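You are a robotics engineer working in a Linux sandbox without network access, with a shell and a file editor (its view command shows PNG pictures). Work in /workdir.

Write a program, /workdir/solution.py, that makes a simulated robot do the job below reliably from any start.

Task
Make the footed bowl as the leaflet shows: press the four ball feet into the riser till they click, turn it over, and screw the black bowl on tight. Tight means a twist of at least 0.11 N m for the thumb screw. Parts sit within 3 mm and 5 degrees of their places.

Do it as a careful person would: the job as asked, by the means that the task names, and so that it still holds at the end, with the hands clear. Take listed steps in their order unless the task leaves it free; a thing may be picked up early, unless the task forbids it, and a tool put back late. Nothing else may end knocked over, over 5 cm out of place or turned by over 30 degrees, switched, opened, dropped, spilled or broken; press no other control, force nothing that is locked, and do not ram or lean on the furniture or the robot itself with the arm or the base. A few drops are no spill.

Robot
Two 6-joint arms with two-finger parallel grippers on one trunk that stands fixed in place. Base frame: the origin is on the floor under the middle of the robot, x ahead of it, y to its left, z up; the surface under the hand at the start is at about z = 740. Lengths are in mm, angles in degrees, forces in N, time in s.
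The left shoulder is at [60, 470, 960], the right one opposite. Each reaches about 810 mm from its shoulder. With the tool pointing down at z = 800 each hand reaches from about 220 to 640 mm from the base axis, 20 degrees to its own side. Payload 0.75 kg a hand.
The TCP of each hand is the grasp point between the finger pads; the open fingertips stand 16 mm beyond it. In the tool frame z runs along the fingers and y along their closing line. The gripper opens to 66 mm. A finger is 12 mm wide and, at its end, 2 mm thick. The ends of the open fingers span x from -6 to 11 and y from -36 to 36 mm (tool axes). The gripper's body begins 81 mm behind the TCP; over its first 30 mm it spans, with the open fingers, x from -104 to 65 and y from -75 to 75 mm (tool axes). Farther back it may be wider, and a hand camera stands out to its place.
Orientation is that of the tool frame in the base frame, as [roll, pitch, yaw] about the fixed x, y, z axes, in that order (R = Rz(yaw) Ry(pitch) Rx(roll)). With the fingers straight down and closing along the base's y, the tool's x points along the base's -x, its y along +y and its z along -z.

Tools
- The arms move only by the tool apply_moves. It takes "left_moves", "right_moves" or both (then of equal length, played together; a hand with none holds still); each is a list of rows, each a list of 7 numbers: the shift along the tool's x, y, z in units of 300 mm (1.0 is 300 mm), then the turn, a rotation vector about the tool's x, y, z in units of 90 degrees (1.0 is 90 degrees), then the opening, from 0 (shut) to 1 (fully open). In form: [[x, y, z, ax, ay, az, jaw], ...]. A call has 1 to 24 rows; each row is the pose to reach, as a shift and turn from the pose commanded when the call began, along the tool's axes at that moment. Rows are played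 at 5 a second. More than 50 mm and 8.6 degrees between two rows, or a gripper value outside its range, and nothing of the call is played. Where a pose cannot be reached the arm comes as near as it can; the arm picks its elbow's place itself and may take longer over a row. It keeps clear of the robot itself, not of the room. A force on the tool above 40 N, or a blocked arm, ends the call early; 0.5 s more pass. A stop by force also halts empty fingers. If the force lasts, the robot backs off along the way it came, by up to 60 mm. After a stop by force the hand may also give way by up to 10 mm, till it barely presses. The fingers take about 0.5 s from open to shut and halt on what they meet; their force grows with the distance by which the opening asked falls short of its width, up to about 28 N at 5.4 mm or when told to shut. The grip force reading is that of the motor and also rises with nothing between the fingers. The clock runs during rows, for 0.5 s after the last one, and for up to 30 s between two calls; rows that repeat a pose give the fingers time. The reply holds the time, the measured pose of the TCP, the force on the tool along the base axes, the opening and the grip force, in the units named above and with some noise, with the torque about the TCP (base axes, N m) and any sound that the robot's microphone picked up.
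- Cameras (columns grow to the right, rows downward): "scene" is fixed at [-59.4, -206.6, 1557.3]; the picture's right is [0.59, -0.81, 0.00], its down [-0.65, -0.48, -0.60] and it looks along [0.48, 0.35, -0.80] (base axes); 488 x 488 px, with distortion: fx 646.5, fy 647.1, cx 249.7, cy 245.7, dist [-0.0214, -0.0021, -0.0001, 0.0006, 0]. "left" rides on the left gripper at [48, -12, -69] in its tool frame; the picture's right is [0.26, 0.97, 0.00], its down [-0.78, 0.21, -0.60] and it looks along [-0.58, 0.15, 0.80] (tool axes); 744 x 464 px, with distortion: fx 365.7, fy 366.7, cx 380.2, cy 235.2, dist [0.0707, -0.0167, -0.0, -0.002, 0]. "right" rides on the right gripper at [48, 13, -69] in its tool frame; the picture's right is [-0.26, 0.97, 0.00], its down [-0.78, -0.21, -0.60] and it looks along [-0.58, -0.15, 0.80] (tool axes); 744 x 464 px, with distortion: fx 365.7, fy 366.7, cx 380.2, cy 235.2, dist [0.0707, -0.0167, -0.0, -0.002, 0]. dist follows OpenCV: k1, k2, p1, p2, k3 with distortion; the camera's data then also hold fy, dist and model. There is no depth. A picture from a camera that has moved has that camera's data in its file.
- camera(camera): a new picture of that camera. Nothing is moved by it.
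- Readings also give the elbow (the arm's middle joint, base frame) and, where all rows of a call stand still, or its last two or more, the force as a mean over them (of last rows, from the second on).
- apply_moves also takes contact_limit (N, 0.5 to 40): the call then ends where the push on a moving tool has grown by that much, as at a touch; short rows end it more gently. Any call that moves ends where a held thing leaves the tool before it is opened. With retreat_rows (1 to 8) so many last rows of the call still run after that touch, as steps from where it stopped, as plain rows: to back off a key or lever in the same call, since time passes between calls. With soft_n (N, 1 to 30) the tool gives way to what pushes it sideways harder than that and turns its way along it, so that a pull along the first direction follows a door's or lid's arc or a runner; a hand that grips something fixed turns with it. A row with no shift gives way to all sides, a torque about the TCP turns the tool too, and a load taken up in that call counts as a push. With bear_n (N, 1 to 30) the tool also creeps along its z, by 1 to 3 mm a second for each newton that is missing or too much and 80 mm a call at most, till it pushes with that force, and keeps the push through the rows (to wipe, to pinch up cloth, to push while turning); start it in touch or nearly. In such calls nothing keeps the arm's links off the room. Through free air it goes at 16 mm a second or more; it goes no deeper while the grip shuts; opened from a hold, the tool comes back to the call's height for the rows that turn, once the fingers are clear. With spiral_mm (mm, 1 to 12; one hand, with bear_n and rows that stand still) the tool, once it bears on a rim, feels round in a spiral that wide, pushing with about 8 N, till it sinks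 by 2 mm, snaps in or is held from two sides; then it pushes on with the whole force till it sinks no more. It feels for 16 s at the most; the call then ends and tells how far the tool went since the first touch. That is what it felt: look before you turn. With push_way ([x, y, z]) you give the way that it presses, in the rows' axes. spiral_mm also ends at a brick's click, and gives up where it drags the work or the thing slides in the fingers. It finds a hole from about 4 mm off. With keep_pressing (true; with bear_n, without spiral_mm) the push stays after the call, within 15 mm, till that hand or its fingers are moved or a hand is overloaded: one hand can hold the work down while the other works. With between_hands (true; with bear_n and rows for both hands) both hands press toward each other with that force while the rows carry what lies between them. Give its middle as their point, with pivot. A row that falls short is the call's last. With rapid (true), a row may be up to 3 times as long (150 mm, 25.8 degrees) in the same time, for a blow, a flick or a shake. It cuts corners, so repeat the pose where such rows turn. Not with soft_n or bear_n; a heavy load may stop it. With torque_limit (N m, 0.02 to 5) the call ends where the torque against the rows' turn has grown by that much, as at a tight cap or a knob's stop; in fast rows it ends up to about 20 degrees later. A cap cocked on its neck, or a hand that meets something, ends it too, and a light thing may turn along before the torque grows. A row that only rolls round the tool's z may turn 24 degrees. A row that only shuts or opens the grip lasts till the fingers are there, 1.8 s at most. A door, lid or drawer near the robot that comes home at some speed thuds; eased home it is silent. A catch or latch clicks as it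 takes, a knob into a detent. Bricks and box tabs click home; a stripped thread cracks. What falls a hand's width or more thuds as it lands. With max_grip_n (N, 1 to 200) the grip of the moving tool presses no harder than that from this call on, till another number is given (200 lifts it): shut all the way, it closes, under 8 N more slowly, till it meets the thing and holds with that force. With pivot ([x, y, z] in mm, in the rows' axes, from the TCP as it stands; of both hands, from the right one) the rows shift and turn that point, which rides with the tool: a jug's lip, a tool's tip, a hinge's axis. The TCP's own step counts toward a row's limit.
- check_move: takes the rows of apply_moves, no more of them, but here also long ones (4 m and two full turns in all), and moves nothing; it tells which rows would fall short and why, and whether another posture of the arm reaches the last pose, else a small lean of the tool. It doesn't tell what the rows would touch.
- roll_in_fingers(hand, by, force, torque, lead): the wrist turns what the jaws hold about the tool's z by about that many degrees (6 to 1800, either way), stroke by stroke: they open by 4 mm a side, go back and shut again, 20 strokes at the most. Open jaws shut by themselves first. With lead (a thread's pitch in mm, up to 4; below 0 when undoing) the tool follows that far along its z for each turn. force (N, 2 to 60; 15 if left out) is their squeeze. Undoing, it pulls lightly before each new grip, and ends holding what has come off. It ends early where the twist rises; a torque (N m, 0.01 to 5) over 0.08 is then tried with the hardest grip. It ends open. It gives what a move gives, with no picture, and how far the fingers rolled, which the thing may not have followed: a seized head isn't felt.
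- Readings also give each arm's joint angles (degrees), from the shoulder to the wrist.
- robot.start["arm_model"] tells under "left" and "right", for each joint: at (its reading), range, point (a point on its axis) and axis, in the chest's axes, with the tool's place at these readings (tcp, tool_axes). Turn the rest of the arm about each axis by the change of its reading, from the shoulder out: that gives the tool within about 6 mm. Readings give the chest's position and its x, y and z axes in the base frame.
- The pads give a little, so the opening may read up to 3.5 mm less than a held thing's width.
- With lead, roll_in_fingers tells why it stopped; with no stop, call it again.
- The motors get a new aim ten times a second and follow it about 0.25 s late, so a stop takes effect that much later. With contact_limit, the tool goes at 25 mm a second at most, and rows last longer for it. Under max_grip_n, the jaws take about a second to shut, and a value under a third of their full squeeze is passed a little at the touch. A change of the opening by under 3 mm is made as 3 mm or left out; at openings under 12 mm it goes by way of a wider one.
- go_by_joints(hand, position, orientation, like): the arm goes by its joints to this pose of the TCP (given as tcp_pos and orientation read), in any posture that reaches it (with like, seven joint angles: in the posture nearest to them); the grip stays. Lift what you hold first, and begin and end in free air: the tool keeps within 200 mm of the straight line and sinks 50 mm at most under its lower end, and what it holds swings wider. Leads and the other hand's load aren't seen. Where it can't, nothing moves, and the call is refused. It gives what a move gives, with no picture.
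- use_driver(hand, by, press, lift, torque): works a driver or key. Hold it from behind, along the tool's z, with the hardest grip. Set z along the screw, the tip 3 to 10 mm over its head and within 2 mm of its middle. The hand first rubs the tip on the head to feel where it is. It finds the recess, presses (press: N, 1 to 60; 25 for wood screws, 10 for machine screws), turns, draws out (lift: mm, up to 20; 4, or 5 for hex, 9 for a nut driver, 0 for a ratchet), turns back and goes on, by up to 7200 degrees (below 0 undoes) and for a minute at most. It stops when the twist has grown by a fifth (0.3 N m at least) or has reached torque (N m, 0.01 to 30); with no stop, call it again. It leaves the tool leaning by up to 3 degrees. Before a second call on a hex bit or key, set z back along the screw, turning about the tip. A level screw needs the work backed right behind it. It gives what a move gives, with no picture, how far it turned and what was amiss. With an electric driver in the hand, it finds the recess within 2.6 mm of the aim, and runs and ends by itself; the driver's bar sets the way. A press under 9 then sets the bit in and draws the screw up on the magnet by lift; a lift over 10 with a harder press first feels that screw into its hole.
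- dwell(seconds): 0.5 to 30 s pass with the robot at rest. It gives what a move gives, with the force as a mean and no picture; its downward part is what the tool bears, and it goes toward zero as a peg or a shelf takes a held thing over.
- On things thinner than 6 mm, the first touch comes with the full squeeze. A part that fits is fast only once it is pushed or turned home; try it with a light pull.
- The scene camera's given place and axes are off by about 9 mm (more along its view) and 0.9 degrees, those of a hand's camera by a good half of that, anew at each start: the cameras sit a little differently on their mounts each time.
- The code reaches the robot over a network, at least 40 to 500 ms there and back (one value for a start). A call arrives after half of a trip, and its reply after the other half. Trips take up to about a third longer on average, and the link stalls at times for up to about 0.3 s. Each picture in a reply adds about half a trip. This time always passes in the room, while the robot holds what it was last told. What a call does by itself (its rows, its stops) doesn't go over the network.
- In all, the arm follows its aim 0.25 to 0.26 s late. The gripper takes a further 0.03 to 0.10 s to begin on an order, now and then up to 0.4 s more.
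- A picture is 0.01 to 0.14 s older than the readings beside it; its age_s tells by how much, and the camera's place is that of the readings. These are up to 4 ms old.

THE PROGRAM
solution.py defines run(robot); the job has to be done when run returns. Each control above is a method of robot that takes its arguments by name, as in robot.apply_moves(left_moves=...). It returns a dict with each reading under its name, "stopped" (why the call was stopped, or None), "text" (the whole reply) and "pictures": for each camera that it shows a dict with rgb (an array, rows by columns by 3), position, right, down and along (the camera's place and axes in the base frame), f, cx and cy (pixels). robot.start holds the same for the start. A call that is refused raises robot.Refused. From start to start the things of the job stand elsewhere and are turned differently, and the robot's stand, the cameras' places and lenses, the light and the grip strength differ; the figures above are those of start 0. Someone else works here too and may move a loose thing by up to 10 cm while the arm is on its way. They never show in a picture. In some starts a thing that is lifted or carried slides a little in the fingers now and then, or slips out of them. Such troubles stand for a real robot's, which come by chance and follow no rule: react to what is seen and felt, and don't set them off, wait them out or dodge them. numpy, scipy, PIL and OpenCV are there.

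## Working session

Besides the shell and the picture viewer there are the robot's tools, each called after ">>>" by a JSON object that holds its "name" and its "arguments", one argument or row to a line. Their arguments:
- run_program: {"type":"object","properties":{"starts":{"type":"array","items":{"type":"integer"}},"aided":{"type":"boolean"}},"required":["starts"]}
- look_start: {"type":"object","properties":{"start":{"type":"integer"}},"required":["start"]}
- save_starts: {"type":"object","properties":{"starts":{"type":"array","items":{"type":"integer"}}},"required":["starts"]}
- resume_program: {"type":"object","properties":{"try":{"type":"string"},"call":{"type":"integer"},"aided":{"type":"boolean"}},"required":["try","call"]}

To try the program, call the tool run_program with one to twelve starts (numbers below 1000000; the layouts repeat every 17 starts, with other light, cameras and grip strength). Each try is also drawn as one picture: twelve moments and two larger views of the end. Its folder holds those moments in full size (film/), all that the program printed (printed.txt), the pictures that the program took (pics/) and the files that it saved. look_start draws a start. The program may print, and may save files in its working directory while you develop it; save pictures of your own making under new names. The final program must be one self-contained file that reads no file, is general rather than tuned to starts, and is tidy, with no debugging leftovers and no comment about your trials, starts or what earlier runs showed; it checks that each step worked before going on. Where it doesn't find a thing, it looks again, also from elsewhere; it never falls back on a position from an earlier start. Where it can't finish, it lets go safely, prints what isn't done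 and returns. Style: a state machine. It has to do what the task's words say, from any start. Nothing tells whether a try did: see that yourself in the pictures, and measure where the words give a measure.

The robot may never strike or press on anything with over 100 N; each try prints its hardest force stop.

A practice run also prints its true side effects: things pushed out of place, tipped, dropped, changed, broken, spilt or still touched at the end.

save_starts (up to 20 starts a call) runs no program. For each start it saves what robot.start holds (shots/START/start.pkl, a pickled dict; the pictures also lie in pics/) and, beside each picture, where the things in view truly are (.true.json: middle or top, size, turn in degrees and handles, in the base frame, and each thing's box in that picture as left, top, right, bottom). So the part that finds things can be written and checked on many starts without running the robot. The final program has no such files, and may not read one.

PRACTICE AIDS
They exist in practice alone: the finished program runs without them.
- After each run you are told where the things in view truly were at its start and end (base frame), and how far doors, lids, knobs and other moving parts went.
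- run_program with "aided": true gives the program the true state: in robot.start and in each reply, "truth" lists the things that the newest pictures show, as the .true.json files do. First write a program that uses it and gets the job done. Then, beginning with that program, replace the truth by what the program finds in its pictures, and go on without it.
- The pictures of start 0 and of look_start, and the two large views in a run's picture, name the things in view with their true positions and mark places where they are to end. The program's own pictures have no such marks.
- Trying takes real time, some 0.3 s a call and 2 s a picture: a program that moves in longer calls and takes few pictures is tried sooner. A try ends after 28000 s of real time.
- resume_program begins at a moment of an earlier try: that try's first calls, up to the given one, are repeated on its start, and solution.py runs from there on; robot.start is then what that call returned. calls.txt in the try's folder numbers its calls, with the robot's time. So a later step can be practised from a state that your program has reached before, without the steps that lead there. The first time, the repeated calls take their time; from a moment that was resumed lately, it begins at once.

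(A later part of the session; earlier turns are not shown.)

```bash
cd /workdir; cat parts/10_base.py; cat parts/50_room.py
```

```text
"""Build the footed bowl: feet into the riser, riser turned over, bowl screwed on.

Lengths are in mm and angles in degrees.  The hand cameras are calibrated on the
grid of the cutting mat and on the fingertips while the job runs, and every
grasp and fit is aimed by a fresh picture.
"""
import copy  #dev
import traceback  #dev
from contextlib import suppress
from dataclasses import dataclass
from enum import Enum, auto

import cv2
import numpy as np
from scipy import ndimage
from scipy.optimize import least_squares
from scipy.spatial.transform import Rotation

# ---------------------------------------------------------------- dimensions

TABLE_Z = 740.0
MAT_Z = 749.0
GRID_PITCH = 20.0
BALL_R = 12.1
PIN_R = 4.0
PIN_END = 21.7                  # from the ball's middle to the end of its pin
RISER_R = 55.0
RISER_H = 18.0
RISER_CHAMFER = 1.0
SOCKET_RING = 38.0
SOCKET_R = 4.4
SOCKET_BEYOND = 1.6             # seen aslant, a chamfered socket lies this far beyond its dark patch
BORE_R = 3.4
SEATED = 11.0                   # from the riser's face to the middle of a fitted ball
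STANDING_TOP = MAT_Z + BALL_R + SEATED + RISER_H
SEAT_DEPTH = 3.0
INSERT_R = 3.0                  # of the threaded hole in the seat
INSERT_DEPTH = 2.0              # under the riser's face
FOOT_R = 27.0                   # of the bowl's foot
BOWL_R = 68.0
BOWL_H = 50.0
BOWL_WALL = 2.3
BOWL_FLOOR = 46.0               # under its rim
BOWL_HOLE_R = 3.6
BOWL_ON_RISER = STANDING_TOP - SEAT_DEPTH + BOWL_H
HEAD_R = 13.0
HEAD_H = 14.0
SCREW_H = 34.0
SCREW_SHAPE = [[(11, 0), (13.2, 2.3), (13.2, 13.7), (11, 16)],   # head, collar and shank: radius, depth under the top
               [(8.7, 16), (8.7, 22.4)], [(2.8, 22.4), (2.8, 33.3), (2.2, 34)]]
COLLAR_DEPTH = 22.4             # of the collar's face, under the head's top
SCREW_TOP = 787.0               # of its head, in its holder
HOLDER_HOLE_R = 3.3
SCREW_SET = BOWL_ON_RISER - BOWL_FLOOR + 27.0   # the same, set in the riser
SCREW_TRAVEL = 6.0              # from there till it is tight

SHOULDER = {"left": np.array([60.0, 470.0, 960.0]), "right": np.array([60.0, -470.0, 960.0])}
HANDED = {"left": -1.0, "right": 1.0}
UPPER_ARM = np.array([60.0, 0.0, 300.0])
FOREARM = 299.7
HAND = 199.7
JOINT_LOW = np.array([-170.0, -100.0, 32.0, -170.0, -100.0, -170.0])
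JOINT_HIGH = np.array([170.0, 66.0, 172.0, 170.0, 121.0, 170.0])
JOINT_RESERVE = np.array([2.0, 2.0, 7.0, 2.0, 2.0, 2.0])        # beyond these, for the small moves at the work
FULL_OPEN = 66.0
UP = np.array([0.0, 0.0, 1.0])


class Setback(Exception):
    """A step did not work; it may be tried again."""


# ------------------------------------------------------------------ geometry

def rot_x(angle):
    c, s = np.cos(np.radians(angle)), np.sin(np.radians(angle))
    return np.array([[1, 0, 0], [0, c, -s], [0, s, c]])


def rot_y(angle):
    c, s = np.cos(np.radians(angle)), np.sin(np.radians(angle))
    return np.array([[c, 0, s], [0, 1, 0], [-s, 0, c]])


def rot_z(angle):
    c, s = np.cos(np.radians(angle)), np.sin(np.radians(angle))
    return np.array([[c, -s, 0], [s, c, 0], [0, 0, 1]])


def turn(vector):
    """The rotation matrix of a rotation vector."""
    return cv2.Rodrigues(np.radians(np.asarray(vector, float)))[0]


def turn_of(matrix):
    """The rotation vector of a rotation matrix."""
    return Rotation.from_matrix(matrix).as_rotvec(degrees=True)


def length(v):
    return np.linalg.norm(v, axis=-1)


def span(a, b):
    """The level distance between points."""
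    return length((a - b)[..., :2])


def unit(v):
    v = np.asarray(v, float)
    return v / np.maximum(length(v), 1e-12)[..., None]


def angle_between(a, b):
    return np.degrees(np.arccos(np.clip(np.sum(unit(a) * unit(b), -1), -1, 1)))


def swing(a, b):
    """The smallest rotation that takes direction a to direction b."""
    return turn(unit(np.cross(a, b)) * angle_between(a, b))


def bearing(v):
    return np.degrees(np.arctan2(v[1], v[0]))


def level(heading):
    """The level unit vector(s) with that heading."""
    a = np.radians(heading)
    return np.stack([np.cos(a), np.sin(a), np.zeros_like(a)], -1)


def at_height(point, z):
    return np.array([point[0], point[1], z], float)


def across(axis):
    """Two unit vectors at right angles to an axis and to each other."""
    u = unit(np.cross(axis, [1.0, 0, 0] if abs(axis[0]) < 0.8 else [0, 1.0, 0]))
    return u, np.cross(axis, u)


def ring(axis, count):
    """Unit vectors evenly spread round an axis."""
    u, v = across(unit(axis))
    a = np.arange(count)[:, None] * 2 * np.pi / count
    return np.cos(a) * u + np.sin(a) * v


def tool_axes(heading, lean=0.0, roll=0.0):
    """Fingers down, leaning toward the heading; with no roll the camera is on the low side."""
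    return rot_z(heading) @ rot_y(180 - lean) @ rot_z(roll)


# ---------------------------------------------------------------- kinematics

def linkage(side, q):
    """TCP, tool axes, elbow and wrist for six joint angles."""
    s = HANDED[side]
    waist = rot_z(s * q[0])
    elbow = SHOULDER[side] + waist @ rot_y(q[1]) @ UPPER_ARM
    fore = waist @ rot_y(q[1] + q[2] - 90)
    wrist = elbow + FOREARM * fore[:, 0]
    axes = fore @ rot_x(s * q[3]) @ rot_y(q[4]) @ rot_x(s * q[5]) @ rot_y(90)
    return wrist + HAND * axes[:, 2], axes, elbow, wrist


def jacobian(side, q):
    """Shift (mm) and turn (degrees) of the TCP for a degree of each joint."""
    s = HANDED[side]
    tcp, axes, elbow, wrist = linkage(side, q)
    waist = rot_z(s * q[0])
    fore = waist @ rot_y(q[1] + q[2] - 90) @ rot_x(s * q[3])
    hinges = np.array([s * UP, waist[:, 1], waist[:, 1], s * fore[:, 0], fore[:, 1], s * axes[:, 2]])
    points = np.array([SHOULDER[side], SHOULDER[side], elbow, wrist, wrist, wrist])
    return np.vstack([np.radians(np.cross(hinges, tcp - points).T), hinges.T])


def postures(side, tcp, axes):
    """The elbow-up joint angles, wrist bent either way, that reach a pose."""
    s = HANDED[side]
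    wrist = tcp - HAND * axes[:, 2] - SHOULDER[side]
    upper, far = length(UPPER_ARM), length(wrist)
    if not 60 < far < upper + FOREARM:
        return []
    offset = np.degrees(np.arctan2(UPPER_ARM[0], UPPER_ARM[2]))
    lift = np.arccos((upper ** 2 + far ** 2 - FOREARM ** 2) / (2 * upper * far))
    fold = np.arccos((upper ** 2 + FOREARM ** 2 - far ** 2) / (2 * upper * FOREARM))
    heading = bearing(wrist)
    q2 = np.degrees(np.arctan2(length(wrist[:2]), wrist[2]) - lift) - offset
    q3 = 180 - np.degrees(fold) + offset
    m = (rot_z(heading) @ rot_y(q2 + q3 - 90)).T @ axes @ rot_y(-90)
    return [np.array([s * heading, q2, q3,
                      s * np.degrees(np.arctan2(b * m[1, 0], -b * m[2, 0])),
                      b * np.degrees(np.arccos(np.clip(m[0, 0], -1, 1))),
                      s * np.degrees(np.arctan2(b * m[0, 1], b * m[0, 2]))]) for b in (1, -1)]


def joints_at(side, tcp, axes, near):
    """The joint angles of a pose that lies close to that of the angles `near`."""
    weight = np.array([1, 1, 1, 3, 3, 3.0])
    q = np.array(near, float)
    for _ in range(3):
        p, r = linkage(side, q)[:2]
        miss = np.r_[tcp - p, turn_of(axes @ r.T)] * weight
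        j = jacobian(side, q) * weight[:, None]
        q += np.linalg.solve(j.T @ j + 0.01 * np.eye(6), j.T @ miss)
    return q


# ---------------------------------------------------------------------- room

FINGER_BALLS = np.array([[1, 1, 13.5, 2.5], [6.5, 1, 13.5, 2.5], [-2, 2.5, 3, 3.5], [7, 2.5, 3, 3.5],
                         [-7, 5, -10, 5], [10, 5, -10, 5], [-12, 9, -25, 8], [14, 9, -25, 8], [1, 14, -25, 8],
                         [-14, 14, -45, 12], [16, 14, -45, 12], [-14, 14, -60, 12], [16, 14, -60, 12]])
BODY_BALLS = np.array([[x, y, -81, 13] for x in (-19, 19) for y in np.linspace(-64, 64, 7)]
                      + [[54, y, z, 9] for y in (-17, 0, 17) for z in (-75, -90)]
                      + [[x, y, z, 10] for x in (-107, -88, -69) for y in (-19, 0, 19) for z in (-99, -121)]
                      + [[0, 0, z, 42] for z in (-125, -160, -200)])


class Room:
    """What stands on the table, for keeping clear of it."""

    CELL, CORNER, SHAPE = 2.5, np.array([100.0, -520.0]), (260, 470)
    MAT_WIDTH, MAT_DEPTH = 535.0, 362.5         # the depth is that in front of the leaflet
    LEAFLET_LEAN, LEAFLET_TOP, CLUTTER_TOP = 36.0, 1020.0, 768.0
    STAND_FRONT, STAND_TOP, OUTSIDE_TOP = 190.0, 840.0, 810.0

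    def __init__(self):
        rows, cols = np.indices(self.SHAPE)
        self.cells = np.dstack([self.CORNER[0] + self.CELL * rows, self.CORNER[1] + self.CELL * cols,
                                np.full(self.SHAPE, MAT_Z)])
        self.bare, self.shown = np.zeros(self.SHAPE, bool), np.zeros(self.SHAPE, bool)
        self.mat_near, self.mat_middle, self.leaflet_foot = 200.0, 150.0, 540.0
        self.to_clutter = np.zeros(self.SHAPE)
        self.things = {}

    def cells_in(self, views):
        """The cells that some pictures show, and those of them that one shows as bare mat."""
        shown, bare = np.zeros(self.SHAPE, bool), np.zeros(self.SHAPE, bool)
        for view in views:
            pixels = view.project(self.cells)
            here = view.shows(pixels) & (length(self.cells - view.pos) < 2.2 * (view.pos[2] - MAT_Z))
            shown |= here
            bare |= here & (sample(mat_mask(view).astype(np.float32), pixels) > 0.5)
        return shown, bare

    def take_in(self, view):
        shown, bare = self.cells_in([view])
        self.shown |= shown
        self.bare |= bare
        self.update()

    def offset_of(self, views):
        """The shift by whole squares of the grid that lays the edges in these pictures on those seen before."""
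        def edges(shown, bare):
            inner = ndimage.binary_erosion(shown, iterations=4)
            return np.array(np.gradient(ndimage.gaussian_filter(bare.astype(float), 1.2))) * inner

        old, new = edges(self.shown, self.bare), edges(*self.cells_in(views))

        def match(squares):
            moved = np.roll(new, np.multiply(squares, round(GRID_PITCH / self.CELL)), (1, 2))
            return np.prod(np.maximum(np.sum(old * moved, (1, 2)), 1))

        print("match", sorted((-int(match((i, j))), i, j) for i in range(-4, 5) for j in range(-4, 5))[:3])  #dev
        second, best = sorted(((i, j) for i in range(-4, 5) for j in range(-4, 5)), key=match)[-2:]
        return GRID_PITCH * np.array(best) if match(best) > 1.6 * match(second) else None

    def map_out(self, views):
        """Begin the map anew; place the mat, and the leaflet that stands on it, by the largest patch seen bare."""
        shown, bare = self.cells_in(views)
        patches = ndimage.label(ndimage.binary_opening(bare, iterations=2))[0]
        mat = patches == np.bincount(patches.ravel(), patches.ravel() > 0).argmax()
        xs, ys = self.cells[:, 0, 0], self.cells[0, :, 1]
        window = np.ones(round(self.MAT_WIDTH / self.CELL))
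        middle = ys[np.convolve(np.minimum(mat.sum(0), 40), window, "same").argmax()]
        wide = xs[mat[:, np.abs(ys - middle) < 180].sum(1) > 30]
        if not 100 < len(wide) < 220:
            raise Setback("the mat was not made out")
        self.shown, self.bare = shown, bare
        self.mat_middle, self.leaflet_foot = middle, wide[-1] + self.CELL
        self.mat_near = max(wide[0], self.leaflet_foot - self.MAT_DEPTH)
        self.update()

    def update(self):
        clutter = (self.inside_mat(self.cells) > 8) & ~ndimage.binary_closing(self.bare)
        self.to_clutter = ndimage.distance_transform_edt(~clutter) * self.CELL

    def clear_round(self, point, radius):
        self.bare |= span(self.cells, point) < radius
        self.update()

    def inside_mat(self, points):
        """How far points lie inside the mat's near and side edges."""
        return np.minimum(points[..., 0] - self.mat_near, self.MAT_WIDTH / 2 - np.abs(points[..., 1] - self.mat_middle))

    def to_leaflet(self, points):
        x, y, z = np.moveaxis(points, -1, 0)
        lean = np.radians(self.LEAFLET_LEAN)
        face = (self.leaflet_foot - x) * np.cos(lean) + (z - MAT_Z) * np.sin(lean)
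        return np.maximum.reduce([face, np.abs(y - self.mat_middle) - 220, z - self.LEAFLET_TOP])

    def to_bowl(self, points):
        """The distance of points from the bowl's wall; for points under the table, as seen from above."""
        if "bowl" not in self.things:
            return np.full(points.shape[:-1], np.inf)
        rim, radius, top = self.things["bowl"]
        out, z = span(points, rim), points[..., 2]
        wall = np.abs(np.hypot(out, 1.2 * np.maximum(2 * rim[2] - top - z, 0)) - radius + 6) - 6
        return np.where(z < TABLE_Z, out - radius, np.maximum(wall, z - top))

    def hides(self, eye, point):
        """Whether the leaflet, the bowl or the screw stands between an eye and a thing's middle."""
        line = np.linspace(eye, point + 15 * unit(eye - point), 50)
        screw = self.things.get("screw", [point])[0]
        if span(screw, point) > 25 and length(line - screw).min() < HEAD_R + 6:
            return True
        return min(self.to_leaflet(line).min(), self.to_bowl(line).min() - 3) < 0

    def within_work(self, points):
        near = np.minimum(*(span(points, shoulder) for shoulder in SHOULDER.values()))
        return ((points[..., 0] > self.STAND_FRONT) & (np.abs(points[..., 1]) < 520) & (near < 700)
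                & (self.to_leaflet(points) > 5))

    def floor(self, point):
        """The height of what a small thing at this place rests on."""
        for name, reach, depth in (("bowl", 45, BOWL_FLOOR), ("riser", RISER_R, 0)):
            if name in self.things and span(point, self.things[name][0]) < reach:
                return self.things[name][0][2] - depth
        return MAT_Z if self.inside_mat(point) > -6 else TABLE_Z

    def to_things(self, points, skip=()):
        """The distance of points from everything that stands on the table."""
        index = np.clip(((points[..., :2] - self.CORNER) / self.CELL).round().astype(int), 0, np.array(self.SHAPE) - 1)
        z = points[..., 2]
        gaps = [self.to_leaflet(points) - 6,
                np.maximum(self.MAT_WIDTH / 2 + 150 - np.abs(points[..., 1] - self.mat_middle), z - self.OUTSIDE_TOP),
                np.maximum(self.to_clutter[index[..., 0], index[..., 1]] - 2, z - self.CLUTTER_TOP)]
        for name, (centre, radius, top) in self.things.items():
            if name not in skip:
                gaps.append(self.to_bowl(points) if name == "bowl"
                            else np.maximum(span(points, centre) - radius, z - top))
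        return np.minimum.reduce(gaps)

    def gap(self, arm, q, opening=None, skip=(), load=None):
        """The least distance of the hand, and of balls that stand for its load, from the room."""
        tcp, axes = arm.cal.tool(q)
        finger = FINGER_BALLS + [0, (arm.width if opening is None else opening) / 2, 0, 0]
        balls = np.vstack([finger, finger * [1, -1, 1, 1], BODY_BALLS] + ([] if load is None else [load]))
        points = tcp + balls[:, :3] @ axes.T
        floor = points[:, 2] - np.where(self.inside_mat(points) > -5, MAT_Z, TABLE_Z)
        floor += np.where(balls[:, 3] < 4, 2 * (floor - balls[:, 3]), 0)     # fingertips may work close to it
        rotation, shift = arm.cal.frame(arm.cal.x)
        stand = np.maximum((points - shift) @ rotation[:, 0] - self.STAND_FRONT, points[:, 2] - self.STAND_TOP)
        return (np.minimum.reduce([self.to_things(points, skip), floor, stand]) - balls[:, 3]).min()


def strain(q):
    """A cost for postures near a joint's limit, the stretched arm or the straight wrist."""
    margin = np.minimum(q - JOINT_LOW, JOINT_HIGH - q)
    return np.sum(np.maximum(1 - margin / 15, 0) ** 2) * 4 + 6 * max(1 - abs(q[4]) / 25, 0) ** 2


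def line_path(arm, start, *poses):
    """Joint angles along straight ways from a posture through (TCP, axes) poses, or None."""
    path = [start]
    for tcp, axes in poses:
        p, r = arm.cal.tool(path[-1])
        twist = turn_of(axes @ r.T)
        parts = int(max(length(tcp - p) / 12, length(twist) / 4)) + 1
        for share in np.arange(1, parts + 1) / parts:
            options = arm.cal.postures(p + share * (tcp - p), turn(share * twist) @ r, JOINT_RESERVE)
            q = min(options, key=lambda o: np.abs(o - path[-1]).max(), default=None)
            if q is None or np.abs(q - path[-1]).max() > 30:
                return None
            path.append(q)
    return path[1:]


def wrist_flip(a, b):
    """If the wrist straightens between two postures: two more between which that joint alone moves."""
    if a[4] * b[4] >= 0:
        return []
    middle = a + (b - a) * a[4] / (a[4] - b[4])
    return [np.r_[middle[:4], np.clip(q[4], -18, 18), middle[5]] for q in (a, b)]


def free_path(room, arm, start, goal, **hand):
    """A way through joint space from one posture to another that keeps clear of the room, or None."""
    def raised(q, up):
        tcp, axes = arm.cal.tool(q)
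        return [q] + (up and line_path(arm, q, (tcp + up * UP, axes)) or [])

    ends = room.gap(arm, start, **hand), room.gap(arm, goal, **hand)
    best, widest = None, min(*ends, 8.0) - 2
    for up, rise, fold in ((0, 0, 0), (0, 8, 0), (0, 16, 4), (50, 0, 0), (0, 25, 10), (50, 16, 4), (0, 35, 15),
                           (110, 0, 0), (110, 16, 4), (50, 35, 15), (0, 50, 20), (110, 50, 20)):
        out, back = raised(start, up), raised(goal, up)[::-1]
        lifted = np.clip(np.array([out[-1], back[0]]) + [0, -rise, fold, 0, 0, 0], JOINT_LOW + 1, JOINT_HIGH - 1)
        corners = [*out, lifted[0], *wrist_flip(*lifted), lifted[1], *back]
        path = np.vstack([np.linspace(a, b, int(np.abs((b - a) * [1, 1, 1, 0.5, 0.5, 0.5]).max() / 1.5) + 2)[1:]
                          for a, b in zip(corners, corners[1:])])
        excused = np.minimum(*(gap - 2 + 1.5 * np.abs(path - q).max(1) for gap, q in zip(ends, (start, goal))))
        gaps = np.array([room.gap(arm, q, **hand) for q in path])
        narrowest = gaps[gaps < excused].min(initial=35.0)
        if narrowest > widest:
            best, widest = path, narrowest
        if widest >= 35:
            break
    return best


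@dataclass
class Reach:
    """The tool's axes at a piece of work, and the posture from which the way in to it is free."""
    cost: float
    axes: np.ndarray
    standoff: np.ndarray
    gap: float


def best_reach(room, arm, point, grip_at, choices, rise=0.0, back=0.0, margin=8.0, **hand):
    """The best of (tool axes, cost) choices for bringing a point of the tool to a place, or None.

    The way in comes along the tool's z for `back` mm, then straight down for `rise` mm.
    """
    now, options = arm.q, []
    for axes, cost in choices:
        tcp = point - axes @ grip_at
        options += [(cost + strain(q) + arm.misgiving(tcp, axes) + np.abs(q - now).max() / 400, q, tcp, axes)
                    for q in arm.cal.postures(tcp, axes)]
    best = None
    for cost, q, tcp, axes in sorted(options, key=lambda o: o[0]):
        if best and cost >= best.cost:
            break
        gap = room.gap(arm, q, **hand)
        cost += 3 * max(1 - gap / margin, 0) ** 2
        if gap < 0 or (best and cost >= best.cost):
            continue
        way_out = line_path(arm, q, (tcp + rise * UP, axes), (tcp + rise * UP - back * axes[:, 2], axes))
        if way_out and min(room.gap(arm, w, **hand) for w in way_out) > min(gap, 5) - 1:
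            cost += strain(way_out[-1]) / 2
            if not best or cost < best.cost:
                best = Reach(cost, axes, way_out[-1], gap)
    return best
```

```bash
cd /workdir; sed -n 1,560p parts/60_job.py
```

```text
# ------------------------------------------------------------------- the job

BALL_GRIP = np.array([4.0, 0.0, 9.0])           # where a ball sits between the fingers
WALL_GRIP = np.array([4.0, 0.0, 7.0])           # where the fingers hold the bowl's wall
WALL_SPOT, WALL_SLOPE = np.array([65.0, 0.0, -9.0]), 13.0       # that spot from the rim's middle; the wall's slope
BOWL_DROOP = rot_x(4.0)                         # how the held bowl hangs by its weight
HEAD_GRIP = np.array([3.0, 0.0, 7.0])           # where the middle of the screw's head sits
TWIST_GRIP = np.array([0.5, 0.0, 5.5])          # the same, on the wrist's axis, for turning it
BALL_PRESS = np.array([3.8, 0.0, 28.1])         # where a ball lies under the shut fingertips
PAST_BOWL = unit([-0.42, -0.40, 1.02])          # the way in which the camera sees past a held bowl
SIGHT_GAP = np.array([13.0, 0.0, 16.0])         # the camera sees best past this point between the fingertips
LEVEL_GRIPS = [(tool_axes(heading, lean, roll), lean) for heading in range(0, 360, 15)
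               for lean in (0, 12, 24, 36, 45) for roll in (0, 180) if lean or not roll]
FIRST_LOOKS = [(380, 130, 1000, 0, -10), (300, 100, 990, -10, -12), (400, 200, 960, -80, 10),
               (450, 150, 990, 0, 0), (400, 150, 960, 70, 0), (330, 60, 940, -45, 15)]

# The held ball's way while the riser is tipped over its rim, and the open fingers' way out from under it:
# distance ahead of the riser's new place, height over the mat, lean of the hand.
TIP_ONTO_RIM = [(64, 120, 55), (62, 97, 57)]
TIP_OVER = [(46, 91, 58), (28, 84, 59)]
TIP_DOWN = [(5, 76, 60), (-28, 50, 65)]
SLIP_OUT = [(-62, 30, 60), (-82, 36, 56), (-100, 80, 45)]
STROKE = 270.0
TIGHT_TWIST = 0.165             # N m over the wrist's own friction; leaves a margin over the 0.11 asked for
RISER_PARTS = ["riser"] + [("fitted", k) for k in range(4)]


class State(Enum):
    SURVEY = auto()
    CHECK_RISER = auto()
    TAKE_FOOT = auto()
    LAY_DOWN = auto()
    FIT_FOOT = auto()
    PRESS_FEET = auto()
    TURN_OVER = auto()
    CHECK_TOP = auto()
    TAKE_BOWL = auto()
    SET_BOWL = auto()
    CHECK_BOWL = auto()
    TAKE_SCREW = auto()
    STAND_SCREW = auto()
    SET_SCREW = auto()
    TIGHTEN = auto()
    FINISH = auto()
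    RECOVER = auto()
    DONE = auto()


@dataclass
class Hold:
    """What a hand holds: its middle and its pointing way in the tool's frame, and how it was taken."""
    arm: Arm
    name: str
    centre: np.ndarray
    way: np.ndarray
    width: float = 0.0
    home: np.ndarray = None

    @property
    def load(self):
        """Balls (x, y, z, radius) that bound the thing."""
        if self.name == "bowl":
            balls = turned_points(self.centre, -self.way, [(52, 14), (24, 36)], 10)
            return np.c_[balls, np.full(len(balls), 16)]
        return np.array([[*self.centre, HEAD_R], [*(self.tip - 4 * self.way), PIN_R]])

    @property
    def tip(self):
        """The middle of the end that goes into its place."""
        return self.centre + {"screw": SCREW_H - HEAD_H / 2, "bowl": BOWL_H}.get(self.name, PIN_END) * self.way

    def upright(self, step):
        """Choices of the tool's axes with which the thing points straight down."""
        return [(rot_z(heading) @ swing(self.way, -UP), 0) for heading in range(0, 360, step)]


class Job:
    """The state machine: each state is the method of its name, and returns the next state."""

    def __init__(self, robot):
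        readings = dict(robot.start)
        self.robot, self.room = robot, Room()
        self.left, self.right = Arm(robot, "left", readings), Arm(robot, "right", readings)
        self.parked = set()
        self.held = None
        self.surveys = self.setbacks = self.retakes = 0
        self.feet, self.mishaps, self.laid = [], [], []
        self.riser, self.heading, self.filled = None, 0.0, np.zeros(4, bool)
        self.clicked, self.holder = [], None
        self.tipped = self.turned = self.bowl_on = self.screw_in = self.tight = False
        self.insert_offset = np.zeros(3)

    # ---- moving and looking

    def travel(self, arm, goal, pace=40.0, **hand):
        """Bring an arm to a posture through free air, with the other arm out of the way."""
        self.park(self.right if arm is self.left else self.left)
        self.parked.discard(arm.side)
        self.move(arm, goal, pace, **hand)

    def move(self, arm, goal, pace, **hand):
        if self.held and self.held.arm is arm:
            hand["load"] = self.held.load
        path = free_path(self.room, arm, arm.q, goal, **hand)
        if path is None:
            raise Setback("no free way for the %s arm" % arm.side)
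        arm.journey(path, pace)

    def park(self, arm):
        if arm.side not in self.parked:
            self.move(arm, self.lookout(arm, 380, 470, 1040, 0, 0), 40.0)
            self.parked.add(arm.side)

    @staticmethod
    def lookout(arm, x, y, z, heading, lean):
        """The posture for a pose given as the left arm's, mirrored for the right one, or None."""
        s = -HANDED[arm.side]
        options = postures(arm.side, np.array([x, s * y, z], float), tool_axes(s * heading, lean))
        return min((q for q in options if strain(q) < 2), key=lambda q: abs(q[3]), default=None)

    def look_at(self, arm, point, distance, unlike=None):
        """A picture of a place from that far off; if an earlier one is given, from another side."""
        sight = unit(SIGHT_GAP - arm.cal.mount)
        choices = [(axes, angle_between(axes @ sight, -UP) / 40 + lean / 60
                    + 8 * self.room.hides(point - distance * axes @ sight, point))
                   for axes, lean in LEVEL_GRIPS if lean < 40]
        if unlike:
            choices = [(axes, cost + max(35 - angle_between(axes @ sight, point - unlike.pos), 0) / 5)
                       for axes, cost in choices]
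        reach = best_reach(self.room, arm, point, arm.cal.mount + distance * sight, choices,
                           margin=20, opening=FULL_OPEN)
        if reach is None:
            raise Setback("no place to look from")
        arm.opening = FULL_OPEN
        self.travel(arm, reach.standoff, opening=FULL_OPEN)
        view = arm.look()
        self.room.take_in(view)
        self.notice_bowl(view)
        return view

    def look_twice(self, place, distance, arm=None):
        """Two pictures of a place from different sides."""
        arm = arm or self.arm_for(place)
        first = self.look_at(arm, place, distance)
        return [first, self.look_at(arm, place, distance, unlike=first)]

    def arm_for(self, place):
        return self.left if span(place, SHOULDER["left"]) < max(span(place, SHOULDER["right"]), 620) else self.right

    def notice_bowl(self, view):
        """Keep track of the bowl, in case it has been moved."""
        if "bowl" in self.room.things:
            old = self.room.things["bowl"][0]
            places = level_grid(old, 120, 8.0)
            rim, score = find_bowl([view], places[self.room.to_leaflet(places) > 40])
            if score > 0.45 and span(rim, old) > 20:
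                print("bowl moved", old, rim, score)  #dev
                self.note_bowl(rim)

    def note_bowl(self, rim):
        tilted = self.room.inside_mat(rim) < 25
        self.room.things["bowl"] = (rim, BOWL_R + 5, rim[2] + (20 if tilted else 2))
        self.room.clear_round(rim, BOWL_R + 10)

    def note_riser(self, top):
        self.riser = top
        self.room.clear_round(top, RISER_R + 6)
        self.room.things["riser"] = (top, RISER_R, top[2])
        for k, socket in enumerate(socket_places(top, self.heading)):
            self.room.things.pop(("fitted", k), None)
            if self.filled[k] and not self.turned:
                self.room.things["fitted", k] = (socket, BALL_R, socket[2] + SEATED + BALL_R)

    def note_feet(self, feet):
        self.feet = feet
        for k in range(12):
            self.room.things.pop(("foot", k), None)
        for k, centre in enumerate(feet[:12]):
            self.room.things["foot", k] = (centre, BALL_R + 1, centre[2] + BALL_R)

    def note_screw(self, middle, height=HEAD_R):
        self.room.things["screw"] = (middle, HEAD_R + 2, middle[2] + height)

    # ---- finding everything

    def survey(self):
        """Look over the whole table with both hands, place everything on it, and see how far the job is."""
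        room, views = self.room, []
        wanted = np.full(room.SHAPE, 2.0)
        self.surveys += 1
        for arm in (self.left, self.right):
            own = self.sweep(arm, wanted)
            if not arm.cal.settled:
                self.settle(arm, own)
            views += own
            room.map_out(views)
            arm.cal.border = room.mat_middle - room.MAT_WIDTH / 2 - 60
        places = room.cells[::2, ::2].reshape(-1, 3)
        places = places[room.within_work(places)]
        heights = [MAT_Z + BOWL_H, BOWL_ON_RISER][:1 + self.turned]
        rim, score = max((find_bowl(views, places[::2] + (z - MAT_Z) * UP) for z in heights), key=lambda o: o[1])
        print("bowl", rim, score)  #dev
        self.bowl_on = bool(score > 0.4 and rim[2] > STANDING_TOP + HEAD_R)
        if score > 0.4:
            self.note_bowl(rim)
        if self.bowl_on:
            top = at_height(rim, STANDING_TOP)
        else:
            places, heights = places[room.inside_mat(places) > 20], [MAT_Z + RISER_H, STANDING_TOP][:1 + self.tipped]
            top, score = max((find_riser(views, places + (z - MAT_Z) * UP) for z in heights), key=lambda o: o[1])
            print("riser", top, score)  #dev
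            if score < 0.4:
                raise Setback("the riser was not seen")
        self.turned = bool(top[2] > MAT_Z + RISER_H + SEATED)
        self.note_riser(top)
        gold = gold_things(views, room, [at_height(top, SCREW_SET - HEAD_H / 2)] if self.screw_in else [])
        gold = [p for p in gold if span(p, top) > RISER_R + 5]
        print("gold", *gold)  #dev
        self.sort_gold(gold)
        return State.CHECK_BOWL if self.bowl_on else State.CHECK_TOP if self.turned else State.CHECK_RISER

    def sort_gold(self, gold):
        """Tell the loose feet from the screw, which is where it was or else is found by a close look."""
        def feet():
            return [p for p in gold if "screw" not in self.room.things or span(p, self.room.things["screw"][0]) > 25]

        self.note_feet(feet())
        if len(self.feet) == len(gold) and not self.screw_in:
            for place in sorted(gold, key=lambda p: -p[2]):
                if self.sight_screw(place):
                    break
            self.note_feet(feet())

    def sweep(self, arm, wanted):
        """Pictures from above, each chosen to show the most of what is still wanted on the arm's side."""
        arm.opening, views = FULL_OPEN, []
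        if arm.cal.settled:
            arm.cal.loosen()
        else:
            arm.cal = Calibration(arm.side, arm.cal.mount, arm.cal.aim)
            for q in self.first_looks(arm):
                self.travel(arm, q)
                views.append(arm.look())
        cells, wanted = self.room.cells[::8, ::8], wanted[::8, ::8]
        work = self.room.within_work(cells - [60, 0, 0] * np.array(not self.left.cal.settled))
        work &= (span(cells, SHOULDER[arm.side]) < 640) & (cells[..., 0] > 220) & (np.abs(cells[..., 1]) < 440)
        for view in views:
            wanted -= arm.would_show(view.q, cells)
        options = [(q, arm.would_show(q, cells)) for q in self.lookouts(arm)]

        def worth(option):
            q, seen = option
            novel = min([length(arm.cal.camera(q)[0] - view.pos) / 60 for view in views] + [1])
            return np.sum(np.maximum(wanted, 0) ** 2 * work * seen) * novel / (1 + np.abs(q - arm.q).max() / 500)

        while len(views) < 12 and worth(best := max(options, key=worth)) > 20:
            self.travel(arm, best[0])
            views.append(arm.look())
            wanted -= best[1]
        print(arm.side, len(views), "views", sum(v.on_grid for v in views), "on grid", arm.cal.finger_fits, "unseen", np.sum((wanted > 1) * work), np.sum((wanted > 0) * work))  #dev
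        return views

    def lookouts(self, arm):
        """Postures well above the table, other ones at each survey."""
        slip = 27 * ((self.surveys - 1) % 3)
        options = [self.lookout(arm, x + slip, y + slip, 990, heading, lean) for x in (270, 350, 430)
                   for y in range(-70, 480, 90) for heading in range(-90, 91, 45) for lean in (-15, 0, 15)]
        return [q for q in options if q is not None and self.room.gap(arm, q) > 40]

    def first_looks(self, arm):
        """Varied postures that show the mat's grid; the right arm goes by what the left one has seen."""
        if arm is self.left:
            slip = 25 * ((self.surveys - 1) % 3)
            options = [self.lookout(arm, x, y + slip, *rest) for x, y, *rest in FIRST_LOOKS]
            return [q for q in options if q is not None]
        frame = slice(arm.cal.HEADING, arm.cal.ORIGIN.stop)
        arm.cal.x[frame], arm.cal.border = self.left.cal.x[frame], self.left.cal.border
        cells = self.room.cells[::8, ::8]
        bare = self.room.bare[::8, ::8] & (self.room.inside_mat(cells) > 0)
        options = [(np.sum(arm.would_show(q, cells) * bare / length(cells - arm.cal.camera(q)[0]) ** 3), q)
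                   for q in self.lookouts(arm)]
        chosen = []
        for _ in range(6):
            chosen.append(max(options, key=lambda o: o[0] * min([length(o[1] - q) for q in chosen] + [60]))[1])
        return chosen[:1] + sorted(chosen[1:], key=lambda q: q[5])

    def settle(self, arm, views):
        """Fix an arm's frame to the mat's grid, the right arm's to the same square as the left's."""
        for view in views:
            arm.place(view)
        if sum(view.on_grid for view in views) < 3:
            raise Setback("the mat's grid was not made out")
        for view in views:
            view.pos, view.axes = arm.cal.camera(view.q)
        offset = self.room.offset_of(views) if arm is self.right else np.zeros(2)
        if offset is None:
            raise Setback("the two hands' pictures were not matched")
        arm.cal.x[arm.cal.ORIGIN] -= offset
        arm.cal.settled = True
        for view in views:
            arm.place(view)

    # ---- the feet

    def check_riser(self):
        """Measure the riser and see which of its sockets are filled."""
        view = self.look_at(self.left, self.riser, 225)
        top = fit_riser(view, self.riser)
        if top is None:
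            raise Setback("the riser is not where it was")
        bore = fit_hole(view, top, BORE_R)
        top = top if bore is None else bore
        heading = socket_heading(view, top)
        if heading is None:
            raise Setback("the riser's sockets were not made out")
        sockets = socket_places(top, heading)
        strays = [ball for ball in balls_on(view, top) if span(sockets, ball).min() > 7]
        self.heading = heading
        self.filled = np.array([has_ball(view, socket + SEATED * UP) and all(span(socket, ball) > 12 for ball in strays)
                                for socket in sockets])
        self.note_riser(top)
        self.note_feet([foot for foot in self.feet if span(foot, top) > RISER_R] + strays)
        print("riser", top, heading, self.filled, bore is not None, strays)  #dev
        if self.filled.sum() > len(self.clicked):
            return State.PRESS_FEET
        return State.TURN_OVER if self.filled.all() else State.TAKE_FOOT

    def fitter(self, name):
        """The arm that puts a foot into its socket, or the screw into its holder."""
        return self.left if name == "foot" else self.arm_for(self.holder)

    def fitting_grasp(self, name, centre, way, skip=()):
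        """The grasp of a lying thing from behind with which it can be put in at once, or None."""
        tilt = angle_between(way, -UP)
        choices = [(tool_axes(bearing(way), lean, 180), (tilt - lean - 45) / 8)
                   for lean in range(12, 41, 2) if 38 < tilt - lean < 57]
        reach = best_reach(self.room, self.fitter(name), centre, BALL_GRIP, choices, back=55, opening=40, skip=skip)
        return reach if reach and reach.gap > 2 and reach.cost < 5 else None

    def carrying_grasp(self, name, centre, way, skip):
        """The arm and the best grasp by which to lay a thing anew."""
        eye = self.left.cal.mount * [1, 0, 1] - BALL_GRIP - [0, 0, 35]
        choices = [(axes, lean / 40 + 3 * (way @ axes[:, 1]) ** 2 + max(angle_between(way, axes[:, 2]) - 125, 0) / 8
                    + 4 * self.room.hides(centre + axes @ eye, centre))
                   for axes, lean in LEVEL_GRIPS if abs(way @ axes[:, 1]) < (0.65 if name == "foot" else 0.2)]
        options = [(arm, best_reach(self.room, arm, centre, BALL_GRIP, choices, back=55, opening=40, skip=skip))
                   for arm in (self.left, self.right)]
        options = [(arm, reach) for arm, reach in options if reach]
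        if not options:
            raise Setback("a %s lies where no hand can take it" % name)
        return min(options, key=lambda o: o[1].cost + 0.7 * (o[0] is not self.fitter(name)))

    def pick_up(self, name, key, centre, way, sight):
        """Lift a lying foot or screw, sighting it anew on the way in; true if it is held so that it can be put in."""
        self.room.clear_round(centre, BALL_R + 4)
        self.room.clear_round(centre + 17 * way, PIN_R + 8)
        reach = self.fitting_grasp(name, centre, way, [key]) if centre[2] > MAT_Z + BALL_R - 1 else None
        fitting = reach is not None
        arm, reach = (self.fitter(name), reach) if fitting else self.carrying_grasp(name, centre, way, [key])
        print(name, centre, "tilt %.0f heading %.0f" % (angle_between(way, -UP), bearing(way)), arm.side, "fit" if fitting else "carry", "lean %.0f gap %.1f cost %.1f" % (angle_between(reach.axes[:, 2], -UP), reach.gap, reach.cost))  #dev
        arm.opening = 40
        self.travel(arm, reach.standoff, opening=40)
        centre = sight(arm.look(), centre)
        arm.glide(centre - reach.axes @ (BALL_GRIP + [0, 0, 18]), reach.axes, 12)
        centre = sight(arm.look(), centre)
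        self.close_in(arm, reach.axes, BALL_GRIP, centre)
        self.grasp(Hold(arm, name, BALL_GRIP, way @ arm.pose()[1]), 20, 27.5)
        view = arm.look()
        with suppress(Setback):
            self.held.centre = (sight(view, centre) - view.tool[0]) @ view.tool[1]
        print("   held at", self.held.centre, arm.width)  #dev
        arm.shift(50 * UP)
        return fitting

    @staticmethod
    def sight_foot(view, guess, slack=18.0):
        """The middle of the foot that a picture shows near a place, at that place's height."""
        spots = [view.on_level(pixel, guess[2]) for pixel, _ in gold_spots(view)]
        for spot in sorted((p for p in spots if span(p, guess) < slack), key=lambda p: span(p, guess))[:1] + [guess]:
            if (centre := fit_ball(view, spot)) is not None:
                return view.on_level(view.project(centre), guess[2])
        raise Setback("a foot is not where it was")

    def take_foot(self):
        """Pick up the next loose foot, to fit it if it lies well and else to lay it anew."""
        if not self.feet:
            raise Setback("no loose foot was seen")
        index = min(range(len(self.feet)), key=lambda k: span(self.feet[k], SHOULDER["left"])
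                    + 500 * sum(span(self.feet[k], place) < 20 for place in self.mishaps))
        guess = self.feet[index]
        self.mishaps.append(guess)
        sights = []
        for view in self.look_twice(guess, 165):
            guess = self.sight_foot(view, guess, 35.0)
            sights.append((view, guess))
        centre = meet(sights)
        raised = centre[2] - BALL_R - self.room.floor(centre)
        print("   raised %.1f" % raised)  #dev
        if abs(raised) > 13:
            raise Setback("a golden thing is no foot")
        centre[2] -= raised * (abs(raised) < 3)
        way, _ = find_pin([(view, view.on_level(view.project(p), centre[2])) for view, p in sights], resting_ways())
        self.room.things["foot", index] = (centre, BALL_R + 1, centre[2] + BALL_R)
        fitting = self.pick_up("foot", ("foot", index), centre, way, self.sight_foot)
        self.mishaps.pop()
        self.note_feet(self.feet[:index] + self.feet[index + 1:])
        return State.FIT_FOOT if fitting and self.measure_pin(self.held.arm.look()) else State.LAY_DOWN

    def grasp(self, hold, least, most):
        hold.arm.shut_on(hold.name, least, most)
        self.held, hold.width, hold.home = hold, hold.arm.width, hold.arm.q

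    def close_in(self, arm, axes, point, target):
        """Bring a point of the tool exactly to a place near by."""
        arm.glide(target - axes @ point, axes, 8)
        goal = arm.goal
        for _ in range(2):
            miss = target - arm.where(point)
            if length(miss) < 1.2:
                break
            tcp, now = arm.pose()
            goal = goal + 0.8 * (arm.line_to((tcp + miss, now))[-1] - arm.q)
            arm.step(goal)

    def measure_pin(self, view, pale=True):
        """See how the held foot's pin points; true if it can be fitted so."""
        held = self.held
        tcp, axes = view.tool
        seen = fit_ball(view, tcp + axes @ held.centre)
        if seen is None:
            return False
        ways = np.array([axes @ rot_x(side) @ rot_y(lean) @ UP
                         for lean in range(15, 75, 3) for side in range(-21, 22, 3)])
        way, score = find_pin([(view, seen)], ways, pale, None if pale else axes @ held.way)
        held.centre = (view.pos + unit(seen - view.pos) * length(tcp + axes @ held.centre - view.pos) - tcp) @ axes
        if score > 0.5:
            held.way = way @ axes
        print("   in hand", held.centre, (seen - tcp) @ axes, "alpha %.1f side %.1f score %.1f" % (angle_between(held.way, UP), np.degrees(np.arcsin(held.way[1])), score))  #dev
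        return score > 0.5 and angle_between(held.way, UP) < 61 and abs(held.way[1]) < 0.2

    def laying_choices(self, heading):
        """Choices of the tool's axes with which the held thing points along a heading, best nearly at rest."""
        pin = self.held.way
        side = unit(np.cross(pin, np.cross([0, 1.0, 0], pin)))
        in_hand = np.array([np.cross(side, pin), side, pin])
        choices = [(tool_axes(heading, tilt, roll + half) @ in_hand, (tilt - 74) / 12 + abs(roll) / 50)
                   for tilt in (74, 84, 96, 110, 125) for roll in (-25, 0, 25) for half in (0, 180)]
        return [(axes, cost + lean / 60) for axes, cost in choices if (lean := angle_between(axes[:, 2], -UP)) < 47]

    def lay_down(self):
        """Lay the held foot or screw on a free part of the mat, if possible so that it can be taken for putting in."""
        room, held = self.room, self.held
        arm, here, shoulder = held.arm, held.arm.where(held.centre), SHOULDER[self.fitter(held.name).side]
        spots = room.cells[::12, ::12].reshape(-1, 3) + (BALL_R if held.name == "foot" else HEAD_R) * UP
        spots = spots[(room.inside_mat(spots) > 25) & (room.to_things(spots - 25 * UP) > 42) & room.within_work(spots)]
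        costs = (span(spots, here) / 300 + np.maximum(span(spots, shoulder) - 530, 0) / 40
                 + np.maximum(span(spots, SHOULDER[arm.side]) - 560, 0) / 50
                 + sum(1.0 * (span(spots, place) < 40) for place in self.laid))
        best = None
        for cost, spot in sorted(zip(costs, spots), key=lambda o: o[0])[:40]:
            if best and cost > best[0] - 1:
                break
            headings = np.arange(0, 360, 15)
            grasps = [self.fitting_grasp(held.name, spot, rot_z(heading) @ rot_y(100) @ UP) for heading in headings]
            prices = ndimage.maximum_filter1d([grasp.cost / 3 if grasp else 6.0 for grasp in grasps], 3, mode="wrap")
            choices = [(axes, extra + price) for heading, price in zip(headings, prices)
                       for axes, extra in self.laying_choices(heading)]
            reach = best_reach(room, arm, spot, held.centre, choices, rise=45, opening=38)
            if reach and (not best or cost + reach.cost < best[0]):
                best = cost + reach.cost, spot, reach
        if best is None:
            raise Setback("no free place to lay a %s down" % held.name)
        _, spot, reach = best
        print("   lay at", spot, "cost %.1f lean %.0f tilt %.0f heading %.0f" % (best[0], angle_between(reach.axes[:, 2], -UP), angle_between(reach.axes @ held.way, -UP), bearing(reach.axes @ held.way)))  #dev
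        self.travel(arm, reach.standoff, 25.0)
        self.notice_bowl(arm.look())
        self.close_in(arm, reach.axes, held.centre, spot + 0.5 * UP)
        self.let_go(38)
        self.laid.append(spot)
        if held.name == "screw":
            self.note_screw(spot)
            return State.TAKE_SCREW
        self.note_feet(self.feet + [spot])
        return State.TAKE_FOOT

    def let_go(self, opening):
        """Open the holding hand and draw it back along its fingers."""
        arm, self.held = self.held.arm, None
        arm.grip(opening, 3)
        arm.back_off(45, [-arm.pose()[1][:, 2], UP])

    def fit_foot(self):
        """Set the held foot's pin into an empty socket and press it till it clicks."""
        room, held = self.room, self.held
        arm, options = held.arm, []
        for socket in socket_places(self.riser, self.heading)[~self.filled]:
            reach = best_reach(room, arm, socket + SEATED * UP, held.centre, held.upright(10),
                               rise=25, back=35, opening=32, skip=["riser"])
            if reach:
                options.append((reach.cost - span(socket, SHOULDER[arm.side]) / 20, socket, reach))
        if not options:
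            raise Setback("no socket can be reached with this foot")
        _, socket, reach = min(options, key=lambda o: o[0])
        self.travel(arm, reach.standoff, 25.0)
        view = arm.look()
        if view.inside(view.project(socket), 35):
            socket = find_hole(view, socket, SOCKET_R, 8.0)
        print("   socket", socket, "gap %.1f cost %.1f" % (reach.gap, reach.cost))  #dev
        if socket is None:
            raise Setback("the socket is not where it was")
        arm.clicked = False
        tip, socket = self.feel_into(socket, reach.axes, 6.2, lambda view, guess: find_hole(view, guess, SOCKET_R, 8.0),
                                     SOCKET_BEYOND)
        self.press_home(arm, tip.goal_for(at_height(socket, tip.place()[2] - 1)), held.centre)
        if arm.clicked:
            self.clicked.append(socket)
        self.let_go(34)
        self.laid = []
        return State.CHECK_RISER

    def feel_into(self, mouth, axes, depth, locate, beyond=0.0):
        """Aim the held foot or screw at a hole by pictures and feel its tip in; gives the tip and the hole's place."""
        held = self.held
        arm = held.arm
        for attempt in range(8):
            arm.glide(mouth + 14.5 * UP - axes @ held.tip, axes, 6)
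            view = arm.look()
            seen = locate(view, mouth)
            print("   hole", seen)  #dev
            mouth = mouth if seen is None else seen
            if held.name == "foot":
                self.measure_pin(view, pale=False)
            else:
                self.measure_screw(view)
            if abs(held.way[1]) > 0.3:
                raise Setback("the %s has turned in the fingers" % held.name)
            axes = swing(axes @ held.way, -UP) @ axes
            arm.glide(mouth + 9 * UP - axes @ held.tip, axes, 6)
            tip = Feeler(arm, axes, held.tip)
            away = bearing(mouth - view.pos)
            offset = beyond * level(away) + 0.6 * np.sqrt(attempt) * level(away + 137.5 * (attempt - 1))
            if tip.feel_in(mouth + offset, depth):
                return tip, mouth
            arm.shift(10 * UP, 6)
        raise Setback("the %s did not find its hole" % held.name)

    @staticmethod
    def press_home(arm, goal, point):
        """Press down harder and harder till a click is heard, and ease off."""
        for push in range(6, 61, 3):
            if arm.clicked or arm.reading("wrist_force")[2] > 33 or arm.lead() > 56:
                break
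            arm.step(goal, push, point)
        print("   pushed", push, arm.clicked, arm.reading("wrist_force"), arm.where(point))  #dev
        arm.step(goal)

    def press_feet(self):
        """Press with the fingertips on the feet that were not heard to click."""
        arm = self.left
```

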